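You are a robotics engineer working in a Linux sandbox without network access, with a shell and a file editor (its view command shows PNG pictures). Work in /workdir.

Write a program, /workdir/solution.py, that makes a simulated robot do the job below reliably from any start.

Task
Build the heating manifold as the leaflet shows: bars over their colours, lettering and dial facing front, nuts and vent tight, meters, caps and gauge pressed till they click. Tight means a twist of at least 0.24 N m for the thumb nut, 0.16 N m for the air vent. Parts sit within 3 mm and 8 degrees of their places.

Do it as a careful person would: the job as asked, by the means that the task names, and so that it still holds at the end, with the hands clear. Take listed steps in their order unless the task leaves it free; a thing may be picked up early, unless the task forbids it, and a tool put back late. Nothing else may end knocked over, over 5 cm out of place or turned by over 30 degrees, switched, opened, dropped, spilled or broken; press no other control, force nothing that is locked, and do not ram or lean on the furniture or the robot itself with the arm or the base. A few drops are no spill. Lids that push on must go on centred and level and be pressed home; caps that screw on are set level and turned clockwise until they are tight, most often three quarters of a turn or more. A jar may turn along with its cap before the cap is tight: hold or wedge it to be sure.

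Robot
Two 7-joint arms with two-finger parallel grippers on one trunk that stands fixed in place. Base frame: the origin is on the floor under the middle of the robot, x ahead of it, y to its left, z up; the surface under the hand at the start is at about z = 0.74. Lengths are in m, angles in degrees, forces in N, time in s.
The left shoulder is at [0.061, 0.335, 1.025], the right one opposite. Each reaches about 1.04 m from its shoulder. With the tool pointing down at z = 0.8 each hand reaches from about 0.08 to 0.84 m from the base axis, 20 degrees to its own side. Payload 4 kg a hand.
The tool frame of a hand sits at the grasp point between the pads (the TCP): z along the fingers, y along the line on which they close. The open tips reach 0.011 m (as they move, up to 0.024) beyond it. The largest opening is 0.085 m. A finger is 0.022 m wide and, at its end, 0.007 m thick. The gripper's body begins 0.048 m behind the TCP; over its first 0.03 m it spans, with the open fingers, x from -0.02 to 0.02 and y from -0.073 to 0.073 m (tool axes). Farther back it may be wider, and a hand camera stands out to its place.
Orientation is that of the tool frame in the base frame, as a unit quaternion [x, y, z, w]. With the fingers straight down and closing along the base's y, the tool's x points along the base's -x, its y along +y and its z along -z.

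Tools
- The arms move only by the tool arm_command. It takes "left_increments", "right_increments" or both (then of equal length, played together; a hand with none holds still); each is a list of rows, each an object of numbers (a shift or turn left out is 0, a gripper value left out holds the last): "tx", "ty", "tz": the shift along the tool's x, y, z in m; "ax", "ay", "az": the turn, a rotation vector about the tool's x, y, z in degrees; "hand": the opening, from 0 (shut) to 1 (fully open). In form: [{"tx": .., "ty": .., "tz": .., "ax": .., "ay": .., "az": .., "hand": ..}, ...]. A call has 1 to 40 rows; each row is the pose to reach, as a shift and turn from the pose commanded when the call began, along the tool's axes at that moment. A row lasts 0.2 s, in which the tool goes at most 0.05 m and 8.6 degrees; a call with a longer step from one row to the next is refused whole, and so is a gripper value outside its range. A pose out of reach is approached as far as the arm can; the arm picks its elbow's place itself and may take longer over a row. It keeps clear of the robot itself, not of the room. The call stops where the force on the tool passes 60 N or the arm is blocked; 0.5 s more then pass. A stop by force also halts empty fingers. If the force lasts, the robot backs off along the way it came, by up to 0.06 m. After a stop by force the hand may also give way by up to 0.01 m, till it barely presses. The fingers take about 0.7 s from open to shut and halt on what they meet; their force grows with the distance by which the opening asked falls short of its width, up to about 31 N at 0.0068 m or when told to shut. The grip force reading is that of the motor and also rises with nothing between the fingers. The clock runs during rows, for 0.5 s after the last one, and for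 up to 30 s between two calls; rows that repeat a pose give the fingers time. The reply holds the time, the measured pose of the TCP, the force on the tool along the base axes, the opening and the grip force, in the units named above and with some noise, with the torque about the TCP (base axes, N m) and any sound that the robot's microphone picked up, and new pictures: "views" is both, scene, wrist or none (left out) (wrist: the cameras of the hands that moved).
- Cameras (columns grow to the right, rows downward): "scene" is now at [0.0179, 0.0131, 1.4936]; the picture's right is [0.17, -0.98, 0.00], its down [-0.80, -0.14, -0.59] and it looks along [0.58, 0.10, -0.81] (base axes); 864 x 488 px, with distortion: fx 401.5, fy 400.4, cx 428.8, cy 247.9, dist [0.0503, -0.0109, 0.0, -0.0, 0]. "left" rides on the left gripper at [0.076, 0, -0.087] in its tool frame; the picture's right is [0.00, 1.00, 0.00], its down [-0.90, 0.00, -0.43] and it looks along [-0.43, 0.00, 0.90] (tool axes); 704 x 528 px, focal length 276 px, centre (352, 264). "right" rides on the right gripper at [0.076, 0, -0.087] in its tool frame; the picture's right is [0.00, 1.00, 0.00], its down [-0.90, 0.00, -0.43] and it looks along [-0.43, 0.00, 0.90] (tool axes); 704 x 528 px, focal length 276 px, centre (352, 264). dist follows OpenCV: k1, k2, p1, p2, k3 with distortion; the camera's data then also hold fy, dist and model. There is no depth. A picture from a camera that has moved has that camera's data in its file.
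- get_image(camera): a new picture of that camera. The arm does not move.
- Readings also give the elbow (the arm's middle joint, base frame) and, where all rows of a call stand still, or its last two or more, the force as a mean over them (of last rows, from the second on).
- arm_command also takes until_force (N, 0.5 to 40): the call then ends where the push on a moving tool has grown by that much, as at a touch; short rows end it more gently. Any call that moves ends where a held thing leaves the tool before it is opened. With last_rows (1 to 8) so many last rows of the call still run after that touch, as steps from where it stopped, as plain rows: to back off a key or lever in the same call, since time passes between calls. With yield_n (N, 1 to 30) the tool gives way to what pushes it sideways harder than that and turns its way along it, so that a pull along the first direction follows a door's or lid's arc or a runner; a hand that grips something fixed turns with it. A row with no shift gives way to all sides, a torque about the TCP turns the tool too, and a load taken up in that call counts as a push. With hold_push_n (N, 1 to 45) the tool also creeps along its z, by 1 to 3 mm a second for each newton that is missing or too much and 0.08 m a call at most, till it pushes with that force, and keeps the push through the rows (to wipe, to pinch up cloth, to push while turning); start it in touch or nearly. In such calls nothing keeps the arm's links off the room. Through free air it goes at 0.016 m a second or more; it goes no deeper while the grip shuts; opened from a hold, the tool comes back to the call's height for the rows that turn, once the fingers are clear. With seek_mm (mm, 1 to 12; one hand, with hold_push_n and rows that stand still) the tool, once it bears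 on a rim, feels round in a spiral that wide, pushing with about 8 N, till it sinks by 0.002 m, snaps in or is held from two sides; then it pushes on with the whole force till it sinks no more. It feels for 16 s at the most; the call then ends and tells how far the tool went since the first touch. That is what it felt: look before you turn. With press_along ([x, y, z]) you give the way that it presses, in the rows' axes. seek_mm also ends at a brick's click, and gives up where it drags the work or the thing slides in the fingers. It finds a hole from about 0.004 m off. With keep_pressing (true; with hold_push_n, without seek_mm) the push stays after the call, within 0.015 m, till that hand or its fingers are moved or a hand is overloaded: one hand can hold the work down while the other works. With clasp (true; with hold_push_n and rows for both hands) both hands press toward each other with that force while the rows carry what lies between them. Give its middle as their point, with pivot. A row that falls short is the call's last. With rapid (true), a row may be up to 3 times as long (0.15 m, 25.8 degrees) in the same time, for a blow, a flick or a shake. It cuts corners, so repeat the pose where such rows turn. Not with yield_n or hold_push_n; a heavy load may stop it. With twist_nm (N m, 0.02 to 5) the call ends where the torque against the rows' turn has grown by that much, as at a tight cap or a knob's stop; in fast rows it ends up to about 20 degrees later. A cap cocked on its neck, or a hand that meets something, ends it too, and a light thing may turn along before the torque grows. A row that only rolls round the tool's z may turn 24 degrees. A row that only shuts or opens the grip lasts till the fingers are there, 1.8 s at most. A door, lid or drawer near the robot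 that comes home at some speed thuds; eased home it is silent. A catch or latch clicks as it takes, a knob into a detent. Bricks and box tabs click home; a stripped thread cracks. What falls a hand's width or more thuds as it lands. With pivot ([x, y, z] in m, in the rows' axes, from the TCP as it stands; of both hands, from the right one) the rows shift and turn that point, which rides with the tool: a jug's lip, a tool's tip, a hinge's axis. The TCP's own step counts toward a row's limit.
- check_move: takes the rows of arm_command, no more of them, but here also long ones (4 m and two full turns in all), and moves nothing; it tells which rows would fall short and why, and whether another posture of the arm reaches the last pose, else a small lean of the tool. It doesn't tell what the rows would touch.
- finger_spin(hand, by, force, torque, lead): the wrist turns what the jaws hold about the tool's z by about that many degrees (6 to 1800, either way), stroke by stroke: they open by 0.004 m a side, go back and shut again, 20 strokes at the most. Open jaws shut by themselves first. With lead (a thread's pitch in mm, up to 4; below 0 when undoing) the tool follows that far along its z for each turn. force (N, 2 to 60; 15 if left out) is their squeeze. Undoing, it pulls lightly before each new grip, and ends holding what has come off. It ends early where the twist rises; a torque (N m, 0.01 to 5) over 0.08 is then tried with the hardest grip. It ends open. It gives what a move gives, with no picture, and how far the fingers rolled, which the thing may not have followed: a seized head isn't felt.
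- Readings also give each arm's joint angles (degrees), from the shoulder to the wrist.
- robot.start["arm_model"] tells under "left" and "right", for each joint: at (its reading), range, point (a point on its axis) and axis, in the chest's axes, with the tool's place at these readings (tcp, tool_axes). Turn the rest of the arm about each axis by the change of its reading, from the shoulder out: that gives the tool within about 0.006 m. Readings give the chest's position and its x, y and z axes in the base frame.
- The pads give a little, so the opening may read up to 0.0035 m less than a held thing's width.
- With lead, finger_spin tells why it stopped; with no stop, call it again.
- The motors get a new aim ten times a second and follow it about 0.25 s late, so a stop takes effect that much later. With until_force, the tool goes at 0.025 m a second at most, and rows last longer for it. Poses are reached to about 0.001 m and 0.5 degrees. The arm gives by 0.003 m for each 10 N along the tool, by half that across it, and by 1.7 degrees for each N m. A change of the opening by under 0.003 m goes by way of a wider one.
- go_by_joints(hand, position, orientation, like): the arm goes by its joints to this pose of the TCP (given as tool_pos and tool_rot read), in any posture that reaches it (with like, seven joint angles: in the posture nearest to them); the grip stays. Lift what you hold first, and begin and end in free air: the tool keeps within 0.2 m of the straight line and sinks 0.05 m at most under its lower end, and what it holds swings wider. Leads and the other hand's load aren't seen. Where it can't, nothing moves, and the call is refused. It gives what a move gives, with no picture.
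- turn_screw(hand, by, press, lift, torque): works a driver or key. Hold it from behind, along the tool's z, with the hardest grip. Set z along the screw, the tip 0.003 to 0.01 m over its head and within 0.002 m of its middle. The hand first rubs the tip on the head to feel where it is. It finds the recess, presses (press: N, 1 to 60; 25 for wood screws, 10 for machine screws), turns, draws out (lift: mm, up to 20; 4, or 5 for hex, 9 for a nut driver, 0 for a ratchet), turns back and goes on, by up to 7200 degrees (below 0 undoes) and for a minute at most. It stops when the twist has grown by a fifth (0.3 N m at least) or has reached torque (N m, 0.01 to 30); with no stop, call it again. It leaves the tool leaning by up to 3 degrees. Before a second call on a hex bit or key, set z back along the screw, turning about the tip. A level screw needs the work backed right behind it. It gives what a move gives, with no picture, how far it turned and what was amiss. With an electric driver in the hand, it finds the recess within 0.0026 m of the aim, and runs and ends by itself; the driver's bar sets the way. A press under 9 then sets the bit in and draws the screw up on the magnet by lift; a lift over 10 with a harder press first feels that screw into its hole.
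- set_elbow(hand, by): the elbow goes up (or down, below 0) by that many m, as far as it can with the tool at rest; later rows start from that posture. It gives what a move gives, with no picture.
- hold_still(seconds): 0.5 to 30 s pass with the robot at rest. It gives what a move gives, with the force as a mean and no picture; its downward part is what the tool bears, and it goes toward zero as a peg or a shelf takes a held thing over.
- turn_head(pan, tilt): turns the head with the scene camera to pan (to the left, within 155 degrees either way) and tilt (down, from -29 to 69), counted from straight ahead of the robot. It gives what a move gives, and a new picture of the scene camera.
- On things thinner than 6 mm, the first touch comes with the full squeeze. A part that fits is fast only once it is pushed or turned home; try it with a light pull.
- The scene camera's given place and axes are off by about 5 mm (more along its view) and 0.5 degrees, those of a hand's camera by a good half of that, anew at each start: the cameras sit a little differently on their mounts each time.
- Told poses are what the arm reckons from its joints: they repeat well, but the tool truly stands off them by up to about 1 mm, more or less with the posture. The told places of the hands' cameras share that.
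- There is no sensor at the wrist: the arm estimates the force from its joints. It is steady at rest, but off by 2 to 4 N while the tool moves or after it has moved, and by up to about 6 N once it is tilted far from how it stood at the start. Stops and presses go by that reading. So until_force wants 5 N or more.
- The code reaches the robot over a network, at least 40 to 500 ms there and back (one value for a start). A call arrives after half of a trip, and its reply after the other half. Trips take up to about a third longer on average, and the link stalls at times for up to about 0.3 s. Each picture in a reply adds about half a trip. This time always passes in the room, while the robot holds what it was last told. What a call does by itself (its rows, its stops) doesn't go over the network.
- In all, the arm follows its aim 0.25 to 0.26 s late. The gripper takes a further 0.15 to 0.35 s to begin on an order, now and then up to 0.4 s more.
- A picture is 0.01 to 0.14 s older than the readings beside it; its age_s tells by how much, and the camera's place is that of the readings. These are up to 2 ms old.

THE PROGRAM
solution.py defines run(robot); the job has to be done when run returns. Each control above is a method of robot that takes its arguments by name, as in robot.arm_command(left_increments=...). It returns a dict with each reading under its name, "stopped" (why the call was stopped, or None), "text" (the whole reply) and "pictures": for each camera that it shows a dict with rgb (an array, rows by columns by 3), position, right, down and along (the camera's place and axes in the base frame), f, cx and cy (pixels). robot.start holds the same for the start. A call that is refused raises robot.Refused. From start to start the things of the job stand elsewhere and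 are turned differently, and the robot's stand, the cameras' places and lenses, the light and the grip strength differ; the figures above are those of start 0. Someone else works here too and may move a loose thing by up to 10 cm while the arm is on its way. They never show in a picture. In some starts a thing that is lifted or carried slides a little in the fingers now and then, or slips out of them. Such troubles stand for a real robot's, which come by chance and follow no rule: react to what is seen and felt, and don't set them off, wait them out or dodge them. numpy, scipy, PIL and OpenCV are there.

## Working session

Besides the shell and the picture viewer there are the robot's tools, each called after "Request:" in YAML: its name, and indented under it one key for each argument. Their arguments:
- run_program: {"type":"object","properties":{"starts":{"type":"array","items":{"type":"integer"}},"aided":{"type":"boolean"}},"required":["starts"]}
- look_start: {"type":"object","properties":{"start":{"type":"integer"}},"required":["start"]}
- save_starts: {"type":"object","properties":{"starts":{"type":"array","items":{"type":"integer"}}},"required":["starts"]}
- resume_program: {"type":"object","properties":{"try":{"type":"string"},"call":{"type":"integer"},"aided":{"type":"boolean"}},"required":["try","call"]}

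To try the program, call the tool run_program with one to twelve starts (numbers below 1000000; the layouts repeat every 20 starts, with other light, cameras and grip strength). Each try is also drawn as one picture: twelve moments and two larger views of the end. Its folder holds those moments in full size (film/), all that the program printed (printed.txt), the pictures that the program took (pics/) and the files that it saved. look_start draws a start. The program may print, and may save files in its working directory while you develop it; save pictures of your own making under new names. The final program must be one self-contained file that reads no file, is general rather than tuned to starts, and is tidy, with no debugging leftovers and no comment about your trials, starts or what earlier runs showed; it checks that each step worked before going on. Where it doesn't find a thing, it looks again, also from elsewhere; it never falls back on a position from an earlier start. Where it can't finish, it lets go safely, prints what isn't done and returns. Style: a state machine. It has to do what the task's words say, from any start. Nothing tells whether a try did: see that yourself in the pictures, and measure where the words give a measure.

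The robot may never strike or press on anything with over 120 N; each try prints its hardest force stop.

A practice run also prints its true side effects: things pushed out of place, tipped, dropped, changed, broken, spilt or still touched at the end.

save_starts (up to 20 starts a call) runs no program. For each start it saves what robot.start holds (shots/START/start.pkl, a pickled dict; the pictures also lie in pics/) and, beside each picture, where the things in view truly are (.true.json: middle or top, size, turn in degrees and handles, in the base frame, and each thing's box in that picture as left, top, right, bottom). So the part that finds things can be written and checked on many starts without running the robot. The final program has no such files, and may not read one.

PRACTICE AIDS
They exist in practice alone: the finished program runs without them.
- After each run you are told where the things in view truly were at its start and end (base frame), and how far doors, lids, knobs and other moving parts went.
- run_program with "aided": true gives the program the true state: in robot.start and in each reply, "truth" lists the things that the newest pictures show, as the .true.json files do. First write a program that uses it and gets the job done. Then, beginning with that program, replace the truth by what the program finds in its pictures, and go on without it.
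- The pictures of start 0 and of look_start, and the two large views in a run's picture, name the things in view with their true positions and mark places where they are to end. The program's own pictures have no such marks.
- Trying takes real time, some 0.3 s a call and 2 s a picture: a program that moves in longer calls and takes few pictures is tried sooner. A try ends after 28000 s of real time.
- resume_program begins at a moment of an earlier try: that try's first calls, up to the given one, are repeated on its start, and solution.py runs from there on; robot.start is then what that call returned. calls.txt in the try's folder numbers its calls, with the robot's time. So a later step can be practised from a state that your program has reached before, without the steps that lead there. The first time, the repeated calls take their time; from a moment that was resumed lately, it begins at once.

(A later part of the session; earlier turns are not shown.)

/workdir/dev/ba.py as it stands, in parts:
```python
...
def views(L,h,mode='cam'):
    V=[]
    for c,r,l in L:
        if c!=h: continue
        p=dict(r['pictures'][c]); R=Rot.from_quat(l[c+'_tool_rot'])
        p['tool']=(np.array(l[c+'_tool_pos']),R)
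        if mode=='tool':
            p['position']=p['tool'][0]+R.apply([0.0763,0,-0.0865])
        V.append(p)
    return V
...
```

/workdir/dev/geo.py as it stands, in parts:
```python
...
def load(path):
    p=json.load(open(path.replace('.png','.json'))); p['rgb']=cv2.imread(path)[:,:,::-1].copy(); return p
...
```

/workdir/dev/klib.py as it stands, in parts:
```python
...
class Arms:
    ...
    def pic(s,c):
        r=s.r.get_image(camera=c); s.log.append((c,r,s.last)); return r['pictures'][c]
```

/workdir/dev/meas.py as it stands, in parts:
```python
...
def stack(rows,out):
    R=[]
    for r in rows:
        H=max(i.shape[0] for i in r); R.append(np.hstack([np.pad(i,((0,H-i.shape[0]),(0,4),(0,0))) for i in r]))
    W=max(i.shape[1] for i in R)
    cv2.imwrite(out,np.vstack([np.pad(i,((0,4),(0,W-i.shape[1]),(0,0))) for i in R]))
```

View /workdir/dev/a.png

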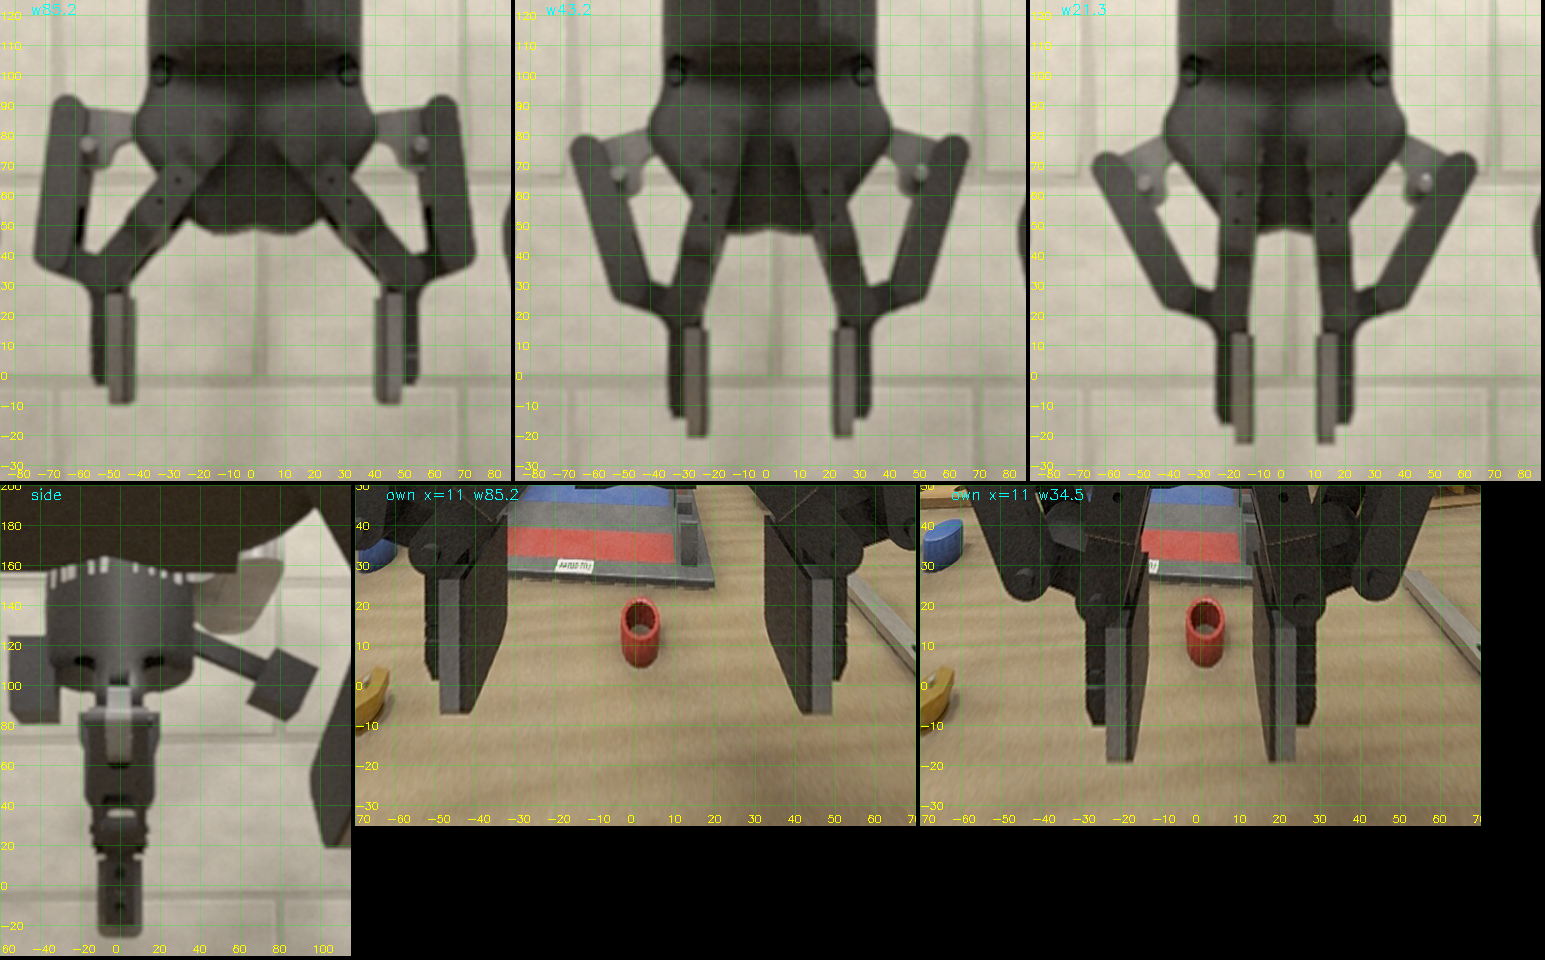

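View /workdir/dev/b.png

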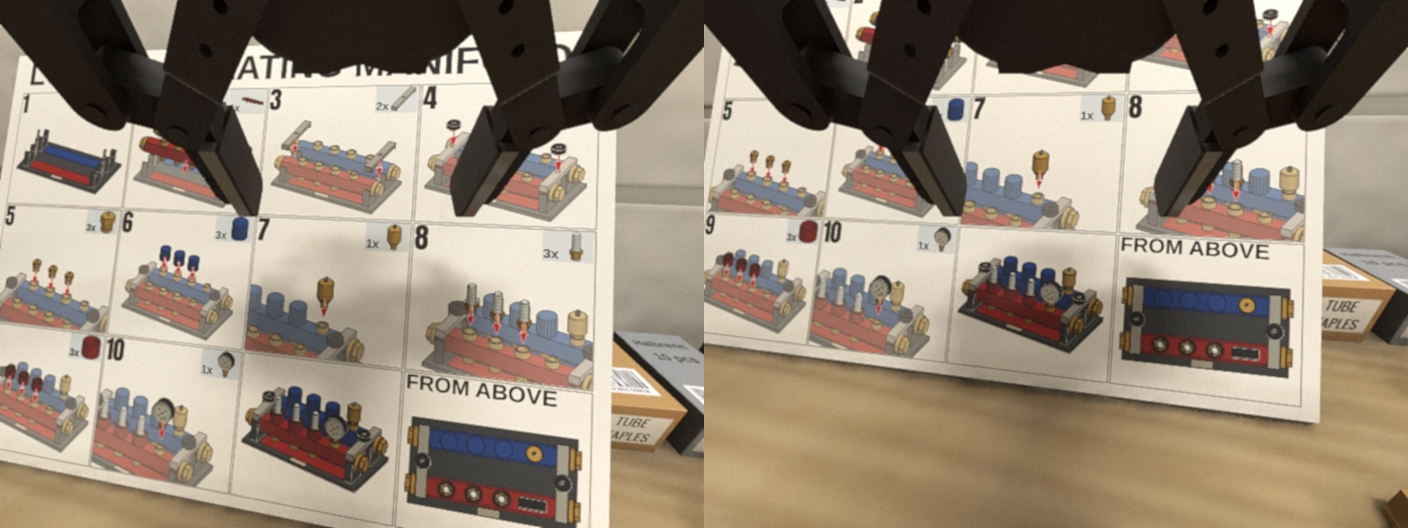

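```bash
mkdir -p /workdir/src && cd /workdir && cat > src/a_geom.py <<'EOF'
import itertools
from functools import lru_cache

import cv2
import numpy as np
from scipy.spatial.transform import Rotation

# ----------------------------------------------------------------------------
# Poses. Lengths are in mm and angles in degrees; a pose is a 4 x 4 matrix.
# ----------------------------------------------------------------------------

inv = np.linalg.inv
norm = np.linalg.norm


def pose(x=0.0, y=0.0, z=0.0, yaw=0.0, pitch=0.0, roll=0.0):
    a, b, c = np.radians([yaw, pitch, roll])
    ca, sa, cb, sb, cc, sc = np.cos(a), np.sin(a), np.cos(b), np.sin(b), np.cos(c), np.sin(c)
    return np.array([[ca * cb, ca * sb * sc - sa * cc, ca * sb * cc + sa * sc, x],
                     [sa * cb, sa * sb * sc + ca * cc, sa * sb * cc - ca * sc, y],
                     [-sb, cb * sc, cb * cc, z],
                     [0.0, 0.0, 0.0, 1.0]])


def frame(matrix, position):
    result = np.eye(4)
    result[:3, :3] = matrix
    result[:3, 3] = position
    return result


def carry(place, points):
    return np.asarray(points, float) @ place[:3, :3].T + place[:3, 3]


def raised(place, height):
    return pose(z=height) @ place


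def wrap(angle):
    return (angle + 180.0) % 360.0 - 180.0


def heading(vector):
    return np.degrees(np.arctan2(vector[1], vector[0]))


def yaw_of(place):
    return heading(place[:2, 1]) - 90.0


def tilt_of(place):
    return np.degrees(np.arccos(np.clip(place[2, 2], -1.0, 1.0)))


def apart(a, b):
    """Level distance between two poses."""
    return norm(a[:2, 3] - b[:2, 3])


# ----------------------------------------------------------------------------
# Shapes: unions of convex prisms, for edge matching, hiding and clearance.
# ----------------------------------------------------------------------------

def circle(radius, x=0.0, y=0.0, sides=24, first=0.0):
    angles = np.radians(first + np.arange(sides) * 360.0 / sides)
    return np.c_[x + radius * np.cos(angles), y + radius * np.sin(angles)]


def hexagon(across, x=0.0, y=0.0, first=0.0):
    return circle(across / np.sqrt(3.0), x, y, 6, first)


def rectangle(length, width, x=0.0, y=0.0):
    return np.array([[-1, -1], [1, -1], [1, 1], [-1, 1]]) * [length / 2, width / 2] + [x, y]


ALONG_X = frame([[0, 0, 1], [1, 0, 0], [0, 1, 0]], 0)   # outline in (y, z), drawn along x
ALONG_Y = frame([[1, 0, 0], [0, 0, -1], [0, 1, 0]], 0)  # outline in (x, z), drawn along -y


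class Prism:
    """An outline drawn from `low` to `high`; `marks` are further outlines on its top."""

    def __init__(self, outline, low, high, marks=(), place=np.eye(4), step=2.5):
        outline = cv2.convexHull(np.float32(outline))[:, 0].astype(float)
        count = len(outline)
        sides = np.roll(outline, -1, 0) - outline
        normals = np.c_[sides[:, 1], -sides[:, 0], np.zeros(count)] / norm(sides, axis=1)[:, None]
        offsets = np.r_[(normals[:, :2] * outline).sum(1), high, -low]
        self.normals = np.r_[normals, [[0, 0, 1], [0, 0, -1]]] @ place[:3, :3].T
        self.offsets = offsets + self.normals @ place[:3, 3]
        self.corners = carry(place, [(*p, z) for p in outline for z in (low, high)])
        top, bottom = count, count + 1
        lines = []
        for i, (a, b) in enumerate(zip(outline, np.roll(outline, -1, 0))):
            lines += [((*a, high), (*b, high), i, top, True), ((*a, low), (*b, low), i, bottom, True),
                      ((*a, low), (*a, high), i, (i - 1) % count, count <= 6)]
        for mark in marks:
            lines += [((*a, high), (*b, high), top, top, True) for a, b in zip(mark, np.roll(mark, -1, 0))]
        points, tangents, faces, creases = [], [], [], []
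        for a, b, one, other, crease in lines:
            run = np.subtract(b, a)
            pieces = max(1, round(norm(run) / step))
            points.append(a + run * ((np.arange(pieces) + 0.5) / pieces)[:, None])
            tangents += [run / norm(run)] * pieces
            faces += [(one, other)] * pieces
            creases += [crease] * pieces
        self.points = carry(place, np.vstack(points))
        self.tangents = np.array(tangents) @ place[:3, :3].T
        self.faces, self.creases = np.array(faces), np.array(creases)


class Shape:
    """`drawn` prisms give edges to match; `plain` ones only hide things and take up room."""

    def __init__(self, drawn, plain=()):
        self.drawn = list(drawn)
        prisms = self.drawn + list(plain)
        self.normals = np.vstack([p.normals for p in prisms])
        self.offsets = np.concatenate([p.offsets for p in prisms])
        self.firsts = np.cumsum([0] + [len(p.offsets) for p in prisms[:-1]])
        self.corners = np.vstack([p.corners for p in prisms])
        self.skin = np.vstack([self.corners] + [p.points for p in prisms])
        self.radius = norm(self.corners, axis=1).max()

    def edges(self, eye):
        """Points and directions of the edges that show from `eye`."""
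        points, tangents = [], []
        for prism in self.drawn:
            front = (prism.normals @ eye > prism.offsets)[prism.faces]
            shown = (front[:, 0] ^ front[:, 1]) | (prism.creases & front.all(1))
            points.append(prism.points[shown])
            tangents.append(prism.tangents[shown])
        points, tangents = np.vstack(points), np.vstack(tangents)
        free = ~self.hides(eye, points, -0.15)
        return points[free], tangents[free]

    def hides(self, eye, points, margin):
        """Which of the points the shape, grown by `margin`, hides from `eye`."""
        slope = (points - eye) @ self.normals.T
        slope[slope == 0] = 1e-9
        share = (self.offsets + margin - self.normals @ eye) / slope
        enter = np.maximum.reduceat(np.where(slope < 0, share, 0.0), self.firsts, 1)
        leave = np.minimum.reduceat(np.where(slope > 0, share, 1.0), self.firsts, 1)
        return (np.maximum(enter, 0.0) < np.minimum(leave, 1.0)).any(1)

    def gap(self, points):
        """A lower bound of each point's distance from the shape; below 0 inside."""
        return np.maximum.reduceat(points @ self.normals.T - self.offsets, self.firsts, 1).min(1)


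EOF
cat > dev/vis0.py <<'EOF'
exec(open('/workdir/src/a_geom.py').read())
def tip_reach(w,t0=10.0):
    return t0+np.sqrt(57.15**2-(w/2-5.4)**2)-43.4
def gripper(w,t0=10.0,half=11.0,th=7.0):
    tip=tip_reach(w,t0); y=w/2; drawn=[];plain=[]
    for s in (1,-1):
        f=lambda pts:np.array(pts)*[s,1]
        drawn.append(Prism(f([(y,tip),(y+th,tip),(y+th,tip-37.5),(y,tip-37.5)]),-half,half,place=ALONG_X,step=1.0))
        plain+=[Prism(f([(y+7,tip-6),(y+13,tip-6),(y+13,tip-45),(y+7,tip-45)]),-8,8,place=ALONG_X,step=8),
          Prism(f([(y,tip-36),(y+13,tip-38),(y+31,tip-46),(69,tip-100),(0,-100),(0,-70)]),-19,19,place=ALONG_X,step=8)]
    plain.append(Prism(rectangle(40,76),-100,-47,step=8))
    return Shape(drawn,plain)
class View:
    def __init__(s,pic,place,blockers=()):
        s.place=place; s.f=pic['f']; s.c=np.array([pic['cx'],pic['cy']])-0.5; s.rgb=pic['rgb']
        lab=cv2.cvtColor(pic['rgb'].astype(np.float32)/255,cv2.COLOR_RGB2Lab)
        s.lab=cv2.GaussianBlur(lab,(0,0),0.6); s.blockers=list(blockers)
    def pixels(s,P): return s.c+s.f*P[...,:2]/P[...,2:]
def sample(im,uv): return cv2.remap(im,uv[...,0].astype(np.float32),uv[...,1].astype(np.float32),cv2.INTER_LINEAR,borderMode=cv2.BORDER_REPLICATE)
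def outline(view,shape,rel,own=False):
    pts,tan=shape.edges(inv(rel)[:3,3]); P=carry(rel,pts); uv=view.pixels(P)
    ok=(P[:,2]>10)&(uv>3).all(1)&(uv<np.array(view.rgb.shape[1::-1])-4).all(1)
    for sh,pl in view.blockers:
        if sh is shape or own: continue
        T=inv(pl)@view.place; ok&=~sh.hides(T[:3,3],carry(T,P),1.5)
    d=view.pixels(P+0.5*tan@rel[:3,:3].T)-uv; n=np.c_[d[:,1],-d[:,0]]/np.maximum(norm(d,axis=1),1e-9)[:,None]
    return pts[ok],uv[ok],n[ok]
def nearest(view,uv,n,reach):
    o=np.arange(-reach-1,reach+1.01,0.5)
    prof=sample(view.lab,uv[:,None]+o[None,:,None]*n[:,None])
    g=norm(prof[:,2:]-prof[:,:-2],axis=2); o=o[1:-1]
    peak=(g[:,1:-1]>=g[:,:-2])&(g[:,1:-1]>=g[:,2:])
    k=1+np.argmax(peak*g[:,1:-1]*np.exp(-0.5*(o[1:-1]/(0.7*reach))**2),1); i=np.arange(len(k))
    a,b,c=g[i,k-1],g[i,k],g[i,k+1]
    off=o[k]+0.25*(a-c)/np.minimum(a-2*b+c,-1e-6)
    return np.clip(off,-reach,reach),np.where(peak[i,k-1],b*b/(b*b+9),0)
def align(terms,spread,reaches=(4,3,2,1.5,1.5)):
    x=np.zeros(len(spread)); spread=np.array(spread,float)
    for reach in reaches:
        J=[];r=[];w=[]
        for view,shape,rel,own in terms:
            pts,uv,n=outline(view,shape,rel(x),own)
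            if len(pts)==0: continue
            off,st=nearest(view,uv,n,reach)
            J.append(np.array([((view.pixels(carry(rel(x+0.01*e),pts))-uv)*n).sum(1)/0.01 for e in np.eye(len(x))]).T); r.append(off); w.append(st)
        J=np.vstack(J);r=np.concatenate(r);w=np.concatenate(w); d=np.zeros(len(x))
        for _ in range(6):
            e=r-J@d; ww=w/(1+(e/(0.25*reach))**2)
            d=np.linalg.solve((J.T*ww)@J+np.diag(1/spread**2),(J.T*ww)@r-x/spread**2)
        x+=d
    e=r-J@d
    return x,np.mean(w*(np.abs(e)<1.0)),np.median(np.abs(e))
def draw(view,items,scale=3,crop=None):
    im=cv2.resize(view.rgb[:,:,::-1],None,fx=scale,fy=scale,interpolation=cv2.INTER_CUBIC).copy(); U=[]
    for shape,rel,own in items:
        _,uv,_=outline(view,shape,rel,own); U.append(uv)
        for u in (uv+0.5)*scale-0.5: cv2.circle(im,tuple(np.round(u*16).astype(int)),12,(0,255,0),-1,cv2.LINE_AA,4)
    if crop is not None:
        U=np.vstack(U); lo=np.maximum((U.min(0)-crop)*scale,0).astype(int); hi=((U.max(0)+crop)*scale).astype(int); im=im[lo[1]:hi[1],lo[0]:hi[0]]
    return im
def toolpose(l,h): return frame(Rotation.from_quat(l[h+'_tool_rot']).as_matrix(),np.array(l[h+'_tool_pos'])*1000)
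def campose(p): return frame(Rotation.from_matrix(np.array([p['right'],p['down'],p['along']]).T).as_matrix(),np.array(p['position'])*1000)
A=np.radians(25.5)
MOUNT=frame(np.array([[0,1,0],[-np.cos(A),0,-np.sin(A)],[-np.sin(A),0,np.cos(A)]]).T,[76.3,0,-86.5])
def bracket(zt=8,sx=110,sy=46,sw=40,studx=125):
    d=[Prism(rectangle(300,164),0,zt,marks=[rectangle(2*sx,sw,0,s*sy) for s in (1,-1)],step=4)]
    p=[]
    for s in (1,-1):
        d+=[Prism(circle(4,s*studx,sides=12),68,98),Prism(hexagon(16,s*studx,first=30),zt,68)]
        p+=[Prism(rectangle(22,48,s*125,t*46),zt,60,step=8) for t in (1,-1)]
    return Shape(d,p)
EOF
cat > dev/t1.py <<'EOF'
import pickle,sys; sys.path.insert(0,'dev')
exec(open('dev/vis0.py').read())
L=pickle.load(open('runs/005_start0/log.pkl','rb'))
B0=pose(616,57,740,-87)
for h,idx in (('left',range(8)),('right',range(16,22))):
  for mode in ('tool','cam'):
    V=[]
    for i in idx:
        c,r,l=L[i]; p=r['pictures'][c]; T=toolpose(l,h)
        if mode=='cam': T=campose(p)@inv(MOUNT)
        v=View(p,T@MOUNT,[(gripper(85.2),T)]); v.tool=T; V.append(v)
    for zt in (8,):
        S=bracket(zt)
        X=lambda x:MOUNT@pose(*x[:6])
        terms=[(v,S,(lambda x,v=v:inv(v.tool@X(x))@B0@pose(*x[6:10])),False) for v in V]
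        x,q,m=align(terms,[5,5,5,1,1,1,5,5,5,2],(12,8,6,4,3,2,1.5,1.5))
        print(h,mode,zt,np.round(x,2),round(q,2),round(m,2),'cam in tool',np.round(X(x)[:3,3],2))
    for v in V:
        y,q,m=align([(v,S,lambda y:inv(v.tool@X(x))@B0@pose(*x[6:10])@pose(*y),False)],[5,5,5,2]); print('     ',np.round(y,2),round(q,2),round(m,2))
    G=gripper(85.2)
    y,q,m=align([(V[0],G,lambda y:inv(X(x))@pose(*y),True)],[3,3,3],(8,6,4,3,2,1.5)); print('  grip',np.round(y,2),q,m)
    if h=='left' and mode=='tool': cv2.imwrite('dev/a.png',draw(V[5],[(S,inv(V[5].tool@X(x))@B0@pose(*x[6:10]),False),(G,inv(X(x))@pose(*y),True)],2.5,10))
EOF
python3 dev/t1.py
```

```text
left tool 8 [ 0.04  1.56 -6.17 -0.24  0.17  0.1   0.7  -0.05  3.33  0.4 ] 0.54 0.58 cam in tool [ 7.755e+01  4.000e-02 -9.274e+01]
      [-1.5   0.72 -0.56  0.11] 0.59 0.53
      [ 0.29  0.14 -0.94 -0.03] 0.59 0.48
      [ 0.95 -0.59 -1.39 -0.11] 0.58 0.52
      [-0.18  0.09 -0.24  0.07] 0.55 0.54
      [-0.52  0.08 -0.49 -0.02] 0.52 0.61
      [-0.34 -0.51  0.58  0.06] 0.49 0.57
      [ 0.19 -0.08 -0.04 -0.12] 0.53 0.51
      [ 0.05 -0.08  0.11  0.01] 0.6 0.5
  grip [ 0.49  0.01 -0.42] 0.5979372 0.45193886146941054
left cam 8 [-0.25  1.54 -6.17 -0.13  0.22  0.12  0.52  0.29  2.78  0.4 ] 0.54 0.61 cam in tool [ 77.57  -0.25 -92.73]
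      [-1.38  0.42 -0.39  0.05] 0.6 0.56
      [ 0.85  0.1  -0.58  0.01] 0.59 0.49
      [ 1.15 -0.59 -1.56 -0.19] 0.59 0.53
      [-0.17  0.26 -0.68 -0.1 ] 0.55 0.54
      [-0.12  0.29  0.18  0.13] 0.52 0.58
      [-0.94 -0.9   1.07 -0.09] 0.49 0.57
      [ 0.12 -0.14  0.24 -0.07] 0.53 0.51
      [-0.1  -0.21 -0.27  0.11] 0.6 0.55
  grip [ 0.58 -0.22 -0.43] 0.59598184 0.45341768669599614
right tool 8 [ 0.94 -1.09 -3.23 -0.54  0.26 -0.01  0.71 -0.72  2.71  0.63] 0.47 0.68 cam in tool [ 78.68   0.94 -88.95]
      [-1.67  0.58 -0.98 -0.  ] 0.56 0.59
      [0.82 0.05 0.06 0.05] 0.52 0.5
      [-1.33 -0.18 -0.02 -0.01] 0.53 0.51
      [ 0.5   0.05  0.03 -0.09] 0.46 0.63
      [-0.99 -0.33  0.51 -0.04] 0.5 0.66
      [-1.5   0.01  0.14  0.1 ] 0.49 0.46
  grip [ 2.47 -0.14 -0.68] 0.46563616 0.669998822939369
right cam 8 [ 2.28 -1.1  -3.09 -0.03 -0.07 -0.01 -1.07  0.39  3.3   0.12] 0.49 0.65 cam in tool [ 78.62   2.28 -88.81]
      [-0.83  0.87 -0.82  0.06] 0.55 0.58
      [ 1.72 -0.02 -0.31  0.07] 0.52 0.54
      [-0.03 -0.06 -0.13  0.06] 0.53 0.52
      [ 1.18  0.14 -0.42  0.12] 0.47 0.68
      [-0.17 -0.5   0.72 -0.11] 0.5 0.63
      [-0.63  0.09 -0.07  0.02] 0.51 0.46
  grip [ 2.57  0.2  -0.52] 0.4274192 0.5395156285827027
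```

View /workdir/dev/a.png

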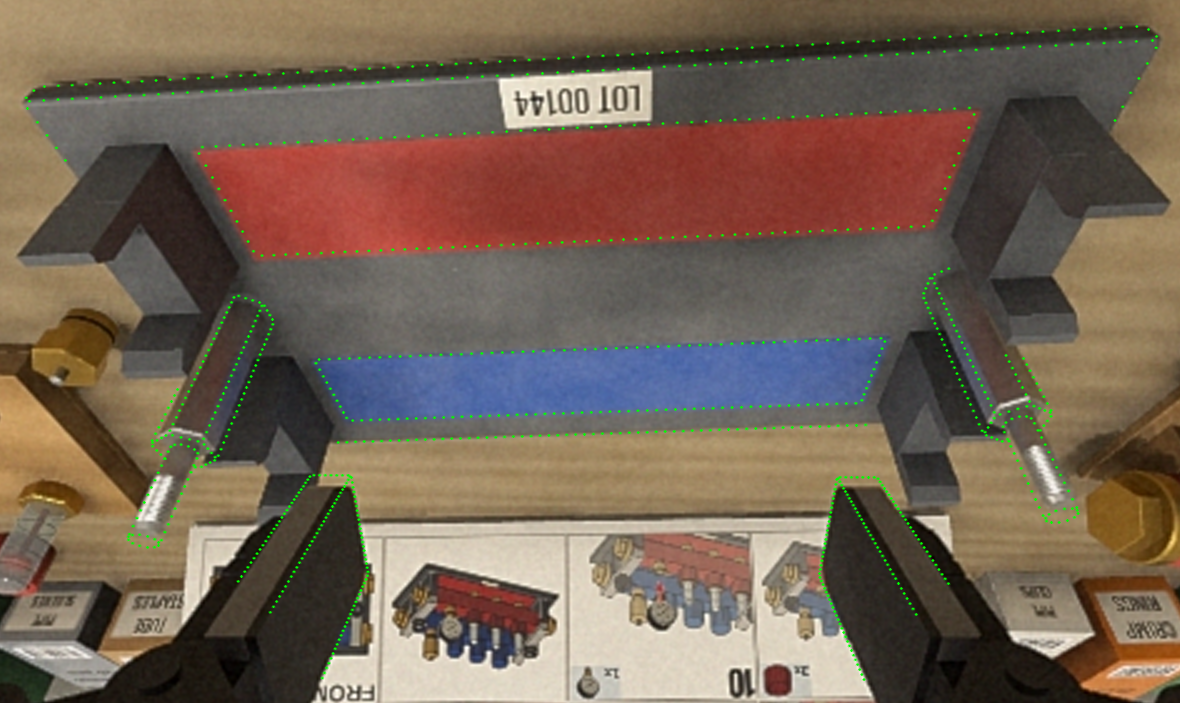

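```bash
cd /workdir && cat >> dev/vis0.py <<'EOF'
from scipy.spatial import cKDTree
def dimfit(build,d0,dspread,terms,spread,reaches=(6,4,3,2,1.5,1.5,1.2)):
    """terms: (view, key, rel, own); build(dims)->{key:Shape}"""
    names=list(d0); nd=len(names); x=np.zeros(len(spread)+nd); sp=np.r_[spread,[dspread]*nd]; ns=len(spread)
    def shapes(x): return build(**{k:d0[k]+x[ns+i] for i,k in enumerate(names)})
    allp=lambda s:np.vstack([p.points for p in s.drawn])
    for reach in reaches:
        S=shapes(x); D=[]
        for i in range(nd):
            for sg in (1,-1):
                e=np.zeros(len(x)); e[ns+i]=0.003*sg; S2=shapes(x+e)
                if all(len(allp(S2[k]))==len(allp(S[k])) for k in S): break
            D.append({k:(allp(S2[k])-allp(S[k]))*sg if len(allp(S2[k]))==len(allp(S[k])) else 0*allp(S[k]) for k in S})
        tr={k:cKDTree(allp(S[k])) for k in S}
        J=[];r=[];w=[]
        for view,k,rel,own in terms:
            pts,uv,n=outline(view,S[k],rel(x),own)
            if len(pts)==0: continue
            off,st=nearest(view,uv,n,reach); idx=tr[k].query(pts)[1]
            a=[((view.pixels(carry(rel(x+0.01*e),pts))-uv)*n).sum(1)/0.01 for e in np.eye(len(x))[:ns]]
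            a+=[np.clip(((view.pixels(carry(rel(x),pts+d[k][idx]))-uv)*n).sum(1)/0.003,-8,8) for d in D]
            J.append(np.array(a).T); r.append(off); w.append(st)
        J=np.vstack(J);r=np.concatenate(r);w=np.concatenate(w); d=np.zeros(len(x))
        for _ in range(6):
            e=r-J@d; ww=w/(1+(e/(0.25*reach))**2)
            d=np.linalg.solve((J.T*ww)@J+np.diag(1/sp**2),(J.T*ww)@r-x/sp**2)
        x+=d
    e=r-J@d
    print('q',np.mean(w*(np.abs(e)<1.0)).round(2),np.median(np.abs(e)).round(2),{k:round(float(d0[k]+x[ns+i]),2) for i,k in enumerate(names)})
    return x,shapes(x)
EOF
cat > dev/t1.py <<'EOF'
import pickle,sys; sys.path.insert(0,'dev')
exec(open('dev/vis0.py').read())
np.set_printoptions(suppress=True,linewidth=150)
L=pickle.load(open('runs/005_start0/log.pkl','rb'))
B0=pose(616,57,740,-87)
def build(zt,sx,sy,sw,studx,top,sh,hx,r,cl,cw,cf,cp,cx,ci):
    d=[Prism(rectangle(300,164),0,zt,marks=[rectangle(2*sx,sw,0,s*sy) for s in (1,-1)],step=4)]
    for s in (1,-1):
        d+=[Prism(circle(r,s*studx,sides=12),sh,top),Prism(hexagon(hx,s*studx,first=30),zt,sh)]
        for t in (1,-1):
            d+=[Prism([(t*46-cw/2,zt),(t*46+cw/2,zt),(t*46+cw/2,cf),(t*46-cw/2,cf)],s*cx-cl/2,s*cx+cl/2,place=ALONG_X,step=3)]
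            for u in (1,-1):
                d+=[Prism([(t*46+u*ci,zt),(t*46+u*cw/2,zt),(t*46+u*cw/2,cp),(t*46+u*(cw/2-3),cp),(t*46+u*ci,cp-10)],s*cx-cl/2,s*cx+cl/2,place=ALONG_X,step=3)]
    return {'b':Shape(d)}
for h,idx in (('left',range(8)),('right',range(16,22))):
  for mode in ('tool','cam'):
    V=[]
    for i in idx:
        c,r,l=L[i]; p=r['pictures'][c]; T=toolpose(l,h)
        if mode=='cam': T=campose(p)@inv(MOUNT)
        v=View(p,T@MOUNT,[(gripper(85.2),T)]); v.tool=T; V.append(v)
    X=lambda x:MOUNT@pose(*x[:6])
    S=bracket(10)
    terms=[(v,S,(lambda x,v=v:inv(v.tool@X(x))@B0@pose(*x[6:10])),False) for v in V]
    x0,q,m=align(terms,[5,5,5,1,1,1,5,5,5,2],(12,8,6,4,3,2,1.5,1.5))
    print(h,mode,np.round(x0,2),round(q,2),round(m,2),'cam in tool',np.round(X(x0)[:3,3],2))
    terms=[(v,'b',(lambda x,v=v,i=i:inv(v.tool@X(x0)@pose(*x[6*i:6*i+6]))@B0@pose(*x0[6:10])),False) for i,v in enumerate(V)]
    if mode=='cam': continue
    x,S=dimfit(build,dict(zt=10,sx=110,sy=46,sw=40,studx=125,top=97,sh=68,hx=16,r=4,cl=20,cw=48,cf=36,cp=60,cx=125,ci=17),3,terms,[2,2,2,.5,.5,.5]*len(V))
    print(np.round(x[:6*len(V)].reshape(-1,6),2))
    if h=='left': cv2.imwrite('dev/a.png',np.vstack([draw(V[k],[(S['b'],terms[k][2](x),False)],2.5)[a:a+620] for k,a in ((5,150),(6,0))]))
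EOF
python3 dev/t1.py
```

```text
left tool [-0.18  0.7  -6.51 -0.23  0.21 -0.07  0.77  0.05  1.62  0.38] 0.57 0.56 cam in tool [ 78.47  -0.18 -92.68]
q 0.67 0.28 {'zt': 10.09, 'sx': 111.49, 'sy': 45.58, 'sw': 40.76, 'studx': 126.8, 'top': 97.11, 'sh': 65.73, 'hx': 14.06, 'r': 3.92, 'cl': 18.12, 'cw': 46.45, 'cf': 37.59, 'cp': 58.2, 'cx': 126.69, 'ci': 16.58}
[[ 0.28 -0.14 -0.97  0.07 -0.13  0.01]
 [ 0.01 -0.21 -1.42 -0.08 -0.    0.09]
 [-0.06 -0.56 -1.14 -0.01  0.1  -0.1 ]
 [ 0.17  0.45 -0.38 -0.03 -0.04  0.  ]
 [-0.45  0.12 -0.91 -0.12  0.2   0.05]
 [-0.45 -0.35 -1.    0.13  0.01 -0.1 ]
 [-0.35 -0.16 -1.28 -0.04  0.04  0.08]
 [ 0.22  0.37 -0.22 -0.03 -0.    0.05]]
left cam [-0.17  0.75 -6.73 -0.15  0.19 -0.06  0.47  0.33  1.3   0.38] 0.56 0.58 cam in tool [ 78.52  -0.17 -92.89]
right tool [ 1.02 -1.49 -3.45 -0.7   0.28 -0.09  0.65 -0.77  0.91  0.76] 0.48 0.7 cam in tool [ 79.13   1.02 -88.98]
q 0.59 0.32 {'zt': 10.06, 'sx': 111.61, 'sy': 45.59, 'sw': 40.91, 'studx': 126.82, 'top': 94.87, 'sh': 65.4, 'hx': 13.99, 'r': 3.87, 'cl': 18.1, 'cw': 46.23, 'cf': 37.28, 'cp': 58.04, 'cx': 126.79, 'ci': 16.74}
[[ 0.44 -0.99 -1.04  0.07 -0.13 -0.17]
 [-0.34 -0.8  -0.81  0.06  0.06 -0.1 ]
 [ 0.24 -0.79 -0.52 -0.05 -0.05 -0.15]
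 [-0.65  0.02 -0.44 -0.14 -0.02 -0.  ]
 [-0.5  -1.53 -1.29  0.2   0.11 -0.3 ]
 [-0.22 -0.94 -1.12  0.1   0.03 -0.1 ]]
right cam [ 2.01 -1.11 -2.66 -0.06 -0.02  0.01 -0.86  0.43  1.07  0.19] 0.48 0.67 cam in tool [ 78.44   2.01 -88.43]
```

View /workdir/dev/a.png

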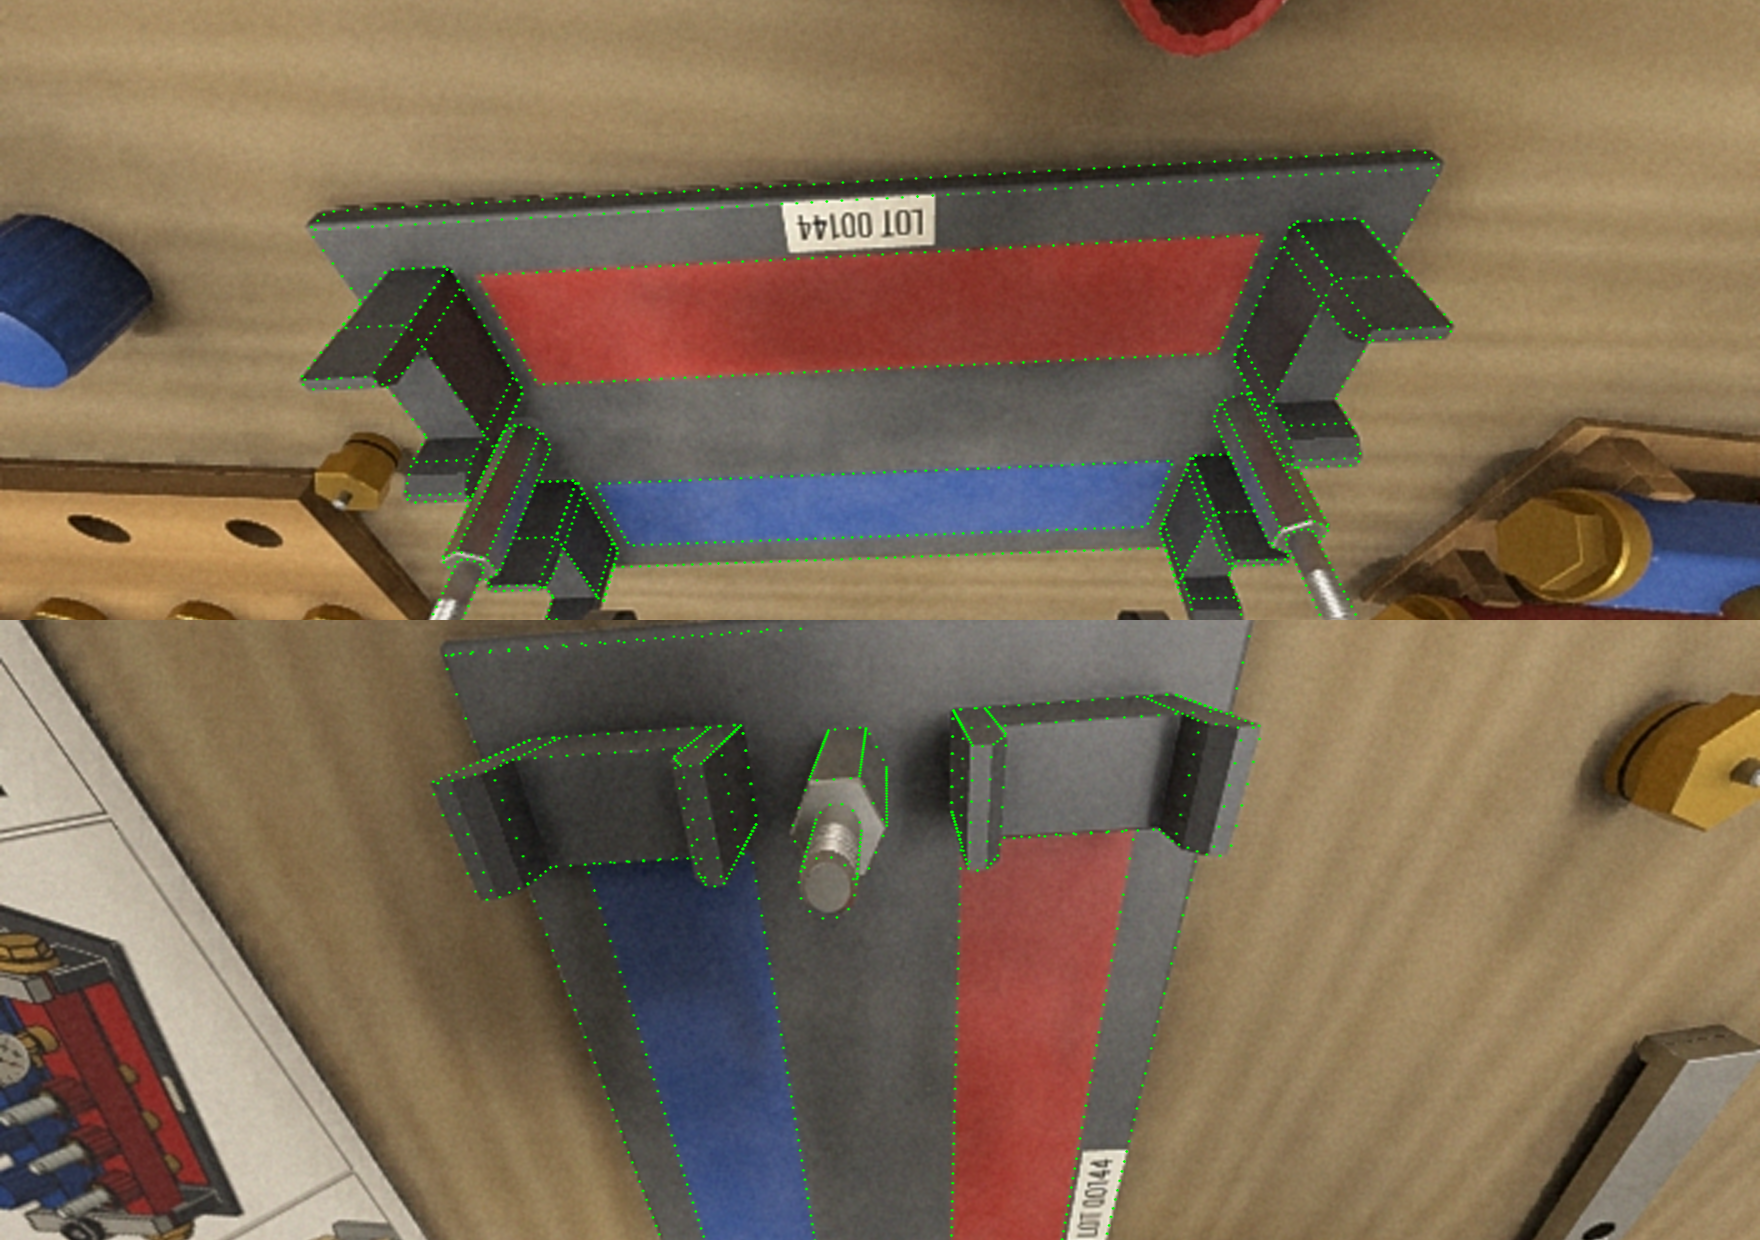

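```bash
cd /workdir && cat > dev/t1.py <<'EOF'
import pickle,sys; sys.path.insert(0,'dev')
exec(open('dev/vis0.py').read())
np.set_printoptions(suppress=True,linewidth=150)
L=pickle.load(open('runs/005_start0/log.pkl','rb'))
B0=pose(616,57,740,-87)
def build(pl,pw,zt,sx,sy,sw,studx,top,sh,hx,r,cl,cw,cf,cp,cx,ci,cy):
    d=[Prism(rectangle(pl,pw),0,zt,marks=[rectangle(2*sx,sw,0,s*sy) for s in (1,-1)],step=4)]
    for s in (1,-1):
        d+=[Prism(circle(r,s*studx,sides=12),sh,top),Prism(hexagon(hx,s*studx,first=30),zt,sh)]
        for t in (1,-1):
            d+=[Prism([(t*cy-cw/2,zt),(t*cy+cw/2,zt),(t*cy+cw/2,cf),(t*cy-cw/2,cf)],s*cx-cl/2,s*cx+cl/2,place=ALONG_X,step=3)]
            for u in (1,-1):
                d+=[Prism([(t*cy+u*ci,zt),(t*cy+u*cw/2,zt),(t*cy+u*cw/2,cp),(t*cy+u*(cw/2-3),cp),(t*cy+u*ci,cp-10)],s*cx-cl/2,s*cx+cl/2,place=ALONG_X,step=3)]
    return {'b':Shape(d)}
D=dict(pl=300,pw=164,zt=10,sx=111,sy=45.5,sw=40.5,studx=126,top=97,sh=66,hx=14,r=4,cl=18,cw=46,cf=37.5,cp=58,cx=126,ci=16.6,cy=45.5)
out={}
for h,idx in (('left',range(8)),('right',range(16,22))):
  for mode in ('tool','cam'):
    V=[]
    for i in idx:
        c,r,l=L[i]; p=r['pictures'][c]; T=toolpose(l,h)
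        if mode=='cam': T=campose(p)@inv(MOUNT)
        v=View(p,T@MOUNT,[(gripper(85.2),T)]); v.tool=T; V.append(v)
    X=lambda x:MOUNT@pose(*x[:6])
    S=build(**D)['b']
    terms=[(v,S,(lambda x,v=v:inv(v.tool@X(x))@B0@pose(*x[6:10])),False) for v in V]
    x0,q,m=align(terms,[5,5,5,1,1,1,5,5,5,2],(12,8,6,4,3,2,1.5,1.5))
    print(h,mode,np.round(x0,2),round(q,2),round(m,2),'cam in tool',np.round(X(x0)[:3,3],2))
    R=[]
    for v in V:
        y,q,m=align([(v,S,lambda y:inv(v.tool@X(x0))@B0@pose(*x0[6:10])@pose(*y),False)],[5,5,5,2]); R.append(y)
    print('  per view sd',np.round(np.std(R,0),2))
    terms=[(v,'b',(lambda x,v=v,i=i:inv(v.tool@X(x0+x[:10]))@B0@pose(*(x0+x[:10])[6:10])),False) for i,v in enumerate(V)]
    x,S=dimfit(build,D,3,terms,[2,2,2,.5,.5,.5,2,2,2,1],(3,2,1.5,1.5,1.2))
    print('  ',np.round(x0+x[:10],2)); out[h,mode]=X(x0+x[:10])
    def gb(t0,half,th,w,dy): 
        g=gripper(w,t0,half,th); return {'g':g}
    XX=X(x0+x[:10])
    y,G=dimfit(gb,dict(t0=8,half=11,th=7,w=85.2,dy=0),3,[(v,'g',lambda y:inv(XX)@pose(*y[:2]),True) for v in V],[3,3],(8,6,4,3,2,1.5)); print('   grip',np.round(y[:2],2))
pickle.dump(out,open('dev/cal1.pkl','wb'))
EOF
python3 dev/t1.py
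```

```text
left tool [ 0.2   1.07 -6.22 -0.02  0.11  0.03  0.21  0.02  1.75  0.13] 0.67 0.32 cam in tool [ 78.01   0.2  -92.58]
  per view sd [0.14 0.09 0.13 0.05]
q 0.67 0.27 {'pl': 299.17, 'pw': 163.29, 'zt': 9.19, 'sx': 110.56, 'sy': 45.16, 'sw': 40.4, 'studx': 125.46, 'top': 95.6, 'sh': 64.65, 'hx': 13.86, 'r': 3.8, 'cl': 17.88, 'cw': 45.82, 'cf': 36.67, 'cp': 57.19, 'cx': 125.5, 'ci': 16.42, 'cy': 45.17}
   [ 0.19  1.08 -5.24 -0.02  0.11  0.02  0.21  0.01  2.73  0.13]
q 0.77 0.14 {'t0': 10.41, 'half': 11.98, 'th': 4.95, 'w': 85.2, 'dy': 0.0}
   grip [ 1.76 -0.08]
left cam [ 0.39  1.01 -6.34 -0.03  0.07 -0.02  0.15  0.22  1.55  0.21] 0.67 0.32 cam in tool [ 78.12   0.39 -92.66]
  per view sd [0.08 0.12 0.24 0.02]
q 0.67 0.27 {'pl': 298.27, 'pw': 162.68, 'zt': 9.24, 'sx': 110.17, 'sy': 45.02, 'sw': 40.27, 'studx': 125.04, 'top': 94.75, 'sh': 64.54, 'hx': 13.78, 'r': 3.7, 'cl': 17.78, 'cw': 45.65, 'cf': 36.64, 'cp': 57.07, 'cx': 125.07, 'ci': 16.38, 'cy': 45.04}
   [ 0.34  1.19 -4.68 -0.01  0.08 -0.    0.13  0.22  2.71  0.19]
q 0.77 0.17 {'t0': 9.61, 'half': 11.88, 'th': 4.9, 'w': 85.2, 'dy': 0.0}
   grip [ 2.07 -0.01]
right tool [ 2.01 -1.71 -3.73 -0.2   0.01 -0.17  0.59 -0.79  1.7   0.22] 0.6 0.36 cam in tool [ 79.45   2.01 -89.13]
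  per view sd [0.15 0.12 0.15 0.05]
q 0.61 0.3 {'pl': 300.05, 'pw': 164.21, 'zt': 8.94, 'sx': 111.28, 'sy': 45.41, 'sw': 40.75, 'studx': 126.12, 'top': 95.13, 'sh': 64.37, 'hx': 13.87, 'r': 3.75, 'cl': 17.89, 'cw': 45.88, 'cf': 36.31, 'cp': 57.22, 'cx': 126.25, 'ci': 16.53, 'cy': 45.35}
   [ 2.14 -1.65 -3.94 -0.22 -0.01 -0.16  0.59 -0.83  2.67  0.22]
q 0.75 0.19 {'t0': 9.02, 'half': 11.86, 'th': 5.18, 'w': 85.52, 'dy': 0.0}
   grip [2.14 0.33]
right cam [ 2.08 -1.73 -3.5   0.04 -0.04 -0.14 -0.25  0.44  2.04  0.09] 0.6 0.35 cam in tool [ 79.36   2.08 -88.91]
  per view sd [0.1  0.11 0.14 0.03]
q 0.61 0.28 {'pl': 300.39, 'pw': 163.26, 'zt': 9.27, 'sx': 110.66, 'sy': 45.17, 'sw': 40.55, 'studx': 125.52, 'top': 94.74, 'sh': 64.5, 'hx': 13.83, 'r': 3.81, 'cl': 17.76, 'cw': 45.74, 'cf': 36.56, 'cp': 57.24, 'cx': 125.54, 'ci': 16.47, 'cy': 45.16}
   [ 2.02 -1.57 -2.6   0.02 -0.02 -0.12 -0.25  0.41  3.01  0.11]
q 0.74 0.15 {'t0': 9.38, 'half': 11.79, 'th': 5.14, 'w': 84.92, 'dy': 0.0}
   grip [ 2.1  -0.01]
```

```bash
cd /workdir && cat > dev/t2.py <<'EOF'
import pickle,sys; sys.path.insert(0,'dev')
exec(open('dev/vis0.py').read())
np.set_printoptions(suppress=True,linewidth=150)
L=pickle.load(open('runs/005_start0/log.pkl','rb'))
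B0=pose(616,57,740,-87)
def bracket():
    zt,cy,cw,cf,cp,ci=12,45,45.8,39.6,60,16.5
    d=[Prism(rectangle(298.5,162.8),2.5,zt,marks=[rectangle(220.3,40.3,0,s*45) for s in (1,-1)],step=4)]
    for s in (1,-1):
        d+=[Prism(circle(3.8,s*125,sides=12),67.5,97.7),Prism(hexagon(13.8,s*125,first=30),zt,67.5)]
        for t in (1,-1):
            d+=[Prism([(t*cy-cw/2,zt),(t*cy+cw/2,zt),(t*cy+cw/2,cf),(t*cy-cw/2,cf)],s*125-8.9,s*125+8.9,place=ALONG_X,step=3)]
            for u in (1,-1):
                d+=[Prism([(t*cy+u*ci,zt),(t*cy+u*cw/2,zt),(t*cy+u*cw/2,cp),(t*cy+u*(cw/2-3),cp),(t*cy+u*ci,cp-10)],s*125-8.9,s*125+8.9,place=ALONG_X,step=3)]
    return Shape(d)
def gb(t0,half,half2,y0,y1,y2,w=85.2):
    d=[]
    tip=tip_reach(w,t0); y=w/2
    for s in (1,-1):
        f=lambda pts:np.array(pts)*[s,1]
        d.append(Prism(f([(y+y0,tip),(y+y1,tip),(y+y1,tip-35),(y+y0,tip-35)]),-half,half,place=ALONG_X,step=1.0))
        d.append(Prism(f([(y+y1,tip),(y+y2,tip),(y+y2,tip-35),(y+y1,tip-35)]),-half2,half2,place=ALONG_X,step=1.0))
    return {'g':Shape(d)}
out={}; ims=[]
for h,idx in (('left',range(8)),('right',range(16,22))):
  for mode in ('tool','cam'):
    V=[]
    for i in idx:
        c,r,l=L[i]; p=r['pictures'][c]; T=toolpose(l,h)
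        if mode=='cam': T=campose(p)@inv(MOUNT)
        v=View(p,T@MOUNT,[(gripper(85.2),T)]); v.tool=T; V.append(v)
    X=lambda x:MOUNT@pose(*x[:6]); S=bracket()
    terms=[(v,S,(lambda x,v=v:inv(v.tool@X(x))@B0@pose(*x[6:10])),False) for v in V]
    x0,q,m=align(terms,[5,5,5,1,1,1,5,5,5,2],(12,8,6,4,3,2,1.5,1.5))
    print(h,mode,np.round(x0,2),round(q,2),round(m,2),'cam in tool',np.round(X(x0)[:3,3],2))
    XX=out[h,mode]=X(x0)
    y,G=dimfit(gb,dict(t0=8,half=11,half2=11,y0=0,y1=2,y2=7),3,[(v,'g',lambda y:inv(XX)@pose(*y[:2]),True) for v in V],[3,3],(3,2,1.5,1.5,1.2)); print('   grip',np.round(y[:2],2))
    if mode=='tool': ims.append(draw(V[2],[(G['g'],inv(XX)@pose(*y[:2]),True)],5,10)[:600,:1700])
pickle.dump(out,open('dev/cal1.pkl','wb'))
from meas import stack
stack([[i] for i in ims],'dev/a.png')
EOF
python3 dev/t2.py
```

```text
left tool [ 0.19  1.18 -4.46 -0.02  0.11  0.03  0.21  0.01  0.08  0.13] 0.67 0.32 cam in tool [ 77.16   0.19 -91.03]
q 0.6 0.18 {'t0': 5.57, 'half': 9.36, 'half2': 9.36, 'y0': -2.22, 'y1': 0.46, 'y2': 5.47}
   grip [ 3.29 -0.09]
left cam [ 0.33  1.18 -4.6   0.01  0.08 -0.    0.13  0.22 -0.12  0.18] 0.67 0.32 cam in tool [ 77.22   0.33 -91.16]
q 0.66 0.17 {'t0': 5.07, 'half': 10.25, 'half2': 10.26, 'y0': -2.42, 'y1': -1.0, 'y2': 3.83}
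   grip [ 4.6  -0.01]
right tool [ 1.92 -1.48 -2.03 -0.22  0.02 -0.15  0.59 -0.8   0.06  0.23] 0.61 0.35 cam in tool [ 78.51   1.92 -87.7 ]
q 0.62 0.18 {'t0': 5.2, 'half': 10.2, 'half2': 10.21, 'y0': -2.18, 'y1': -0.83, 'y2': 4.22}
   grip [4.36 0.25]
right cam [ 2.02 -1.5  -1.79  0.05 -0.03 -0.12 -0.26  0.43  0.39  0.08] 0.61 0.34 cam in tool [ 78.43   2.02 -87.47]
q 0.62 0.17 {'t0': 5.53, 'half': 10.2, 'half2': 10.21, 'y0': -2.15, 'y1': -0.8, 'y2': 4.24}
   grip [4.29 0.02]
```

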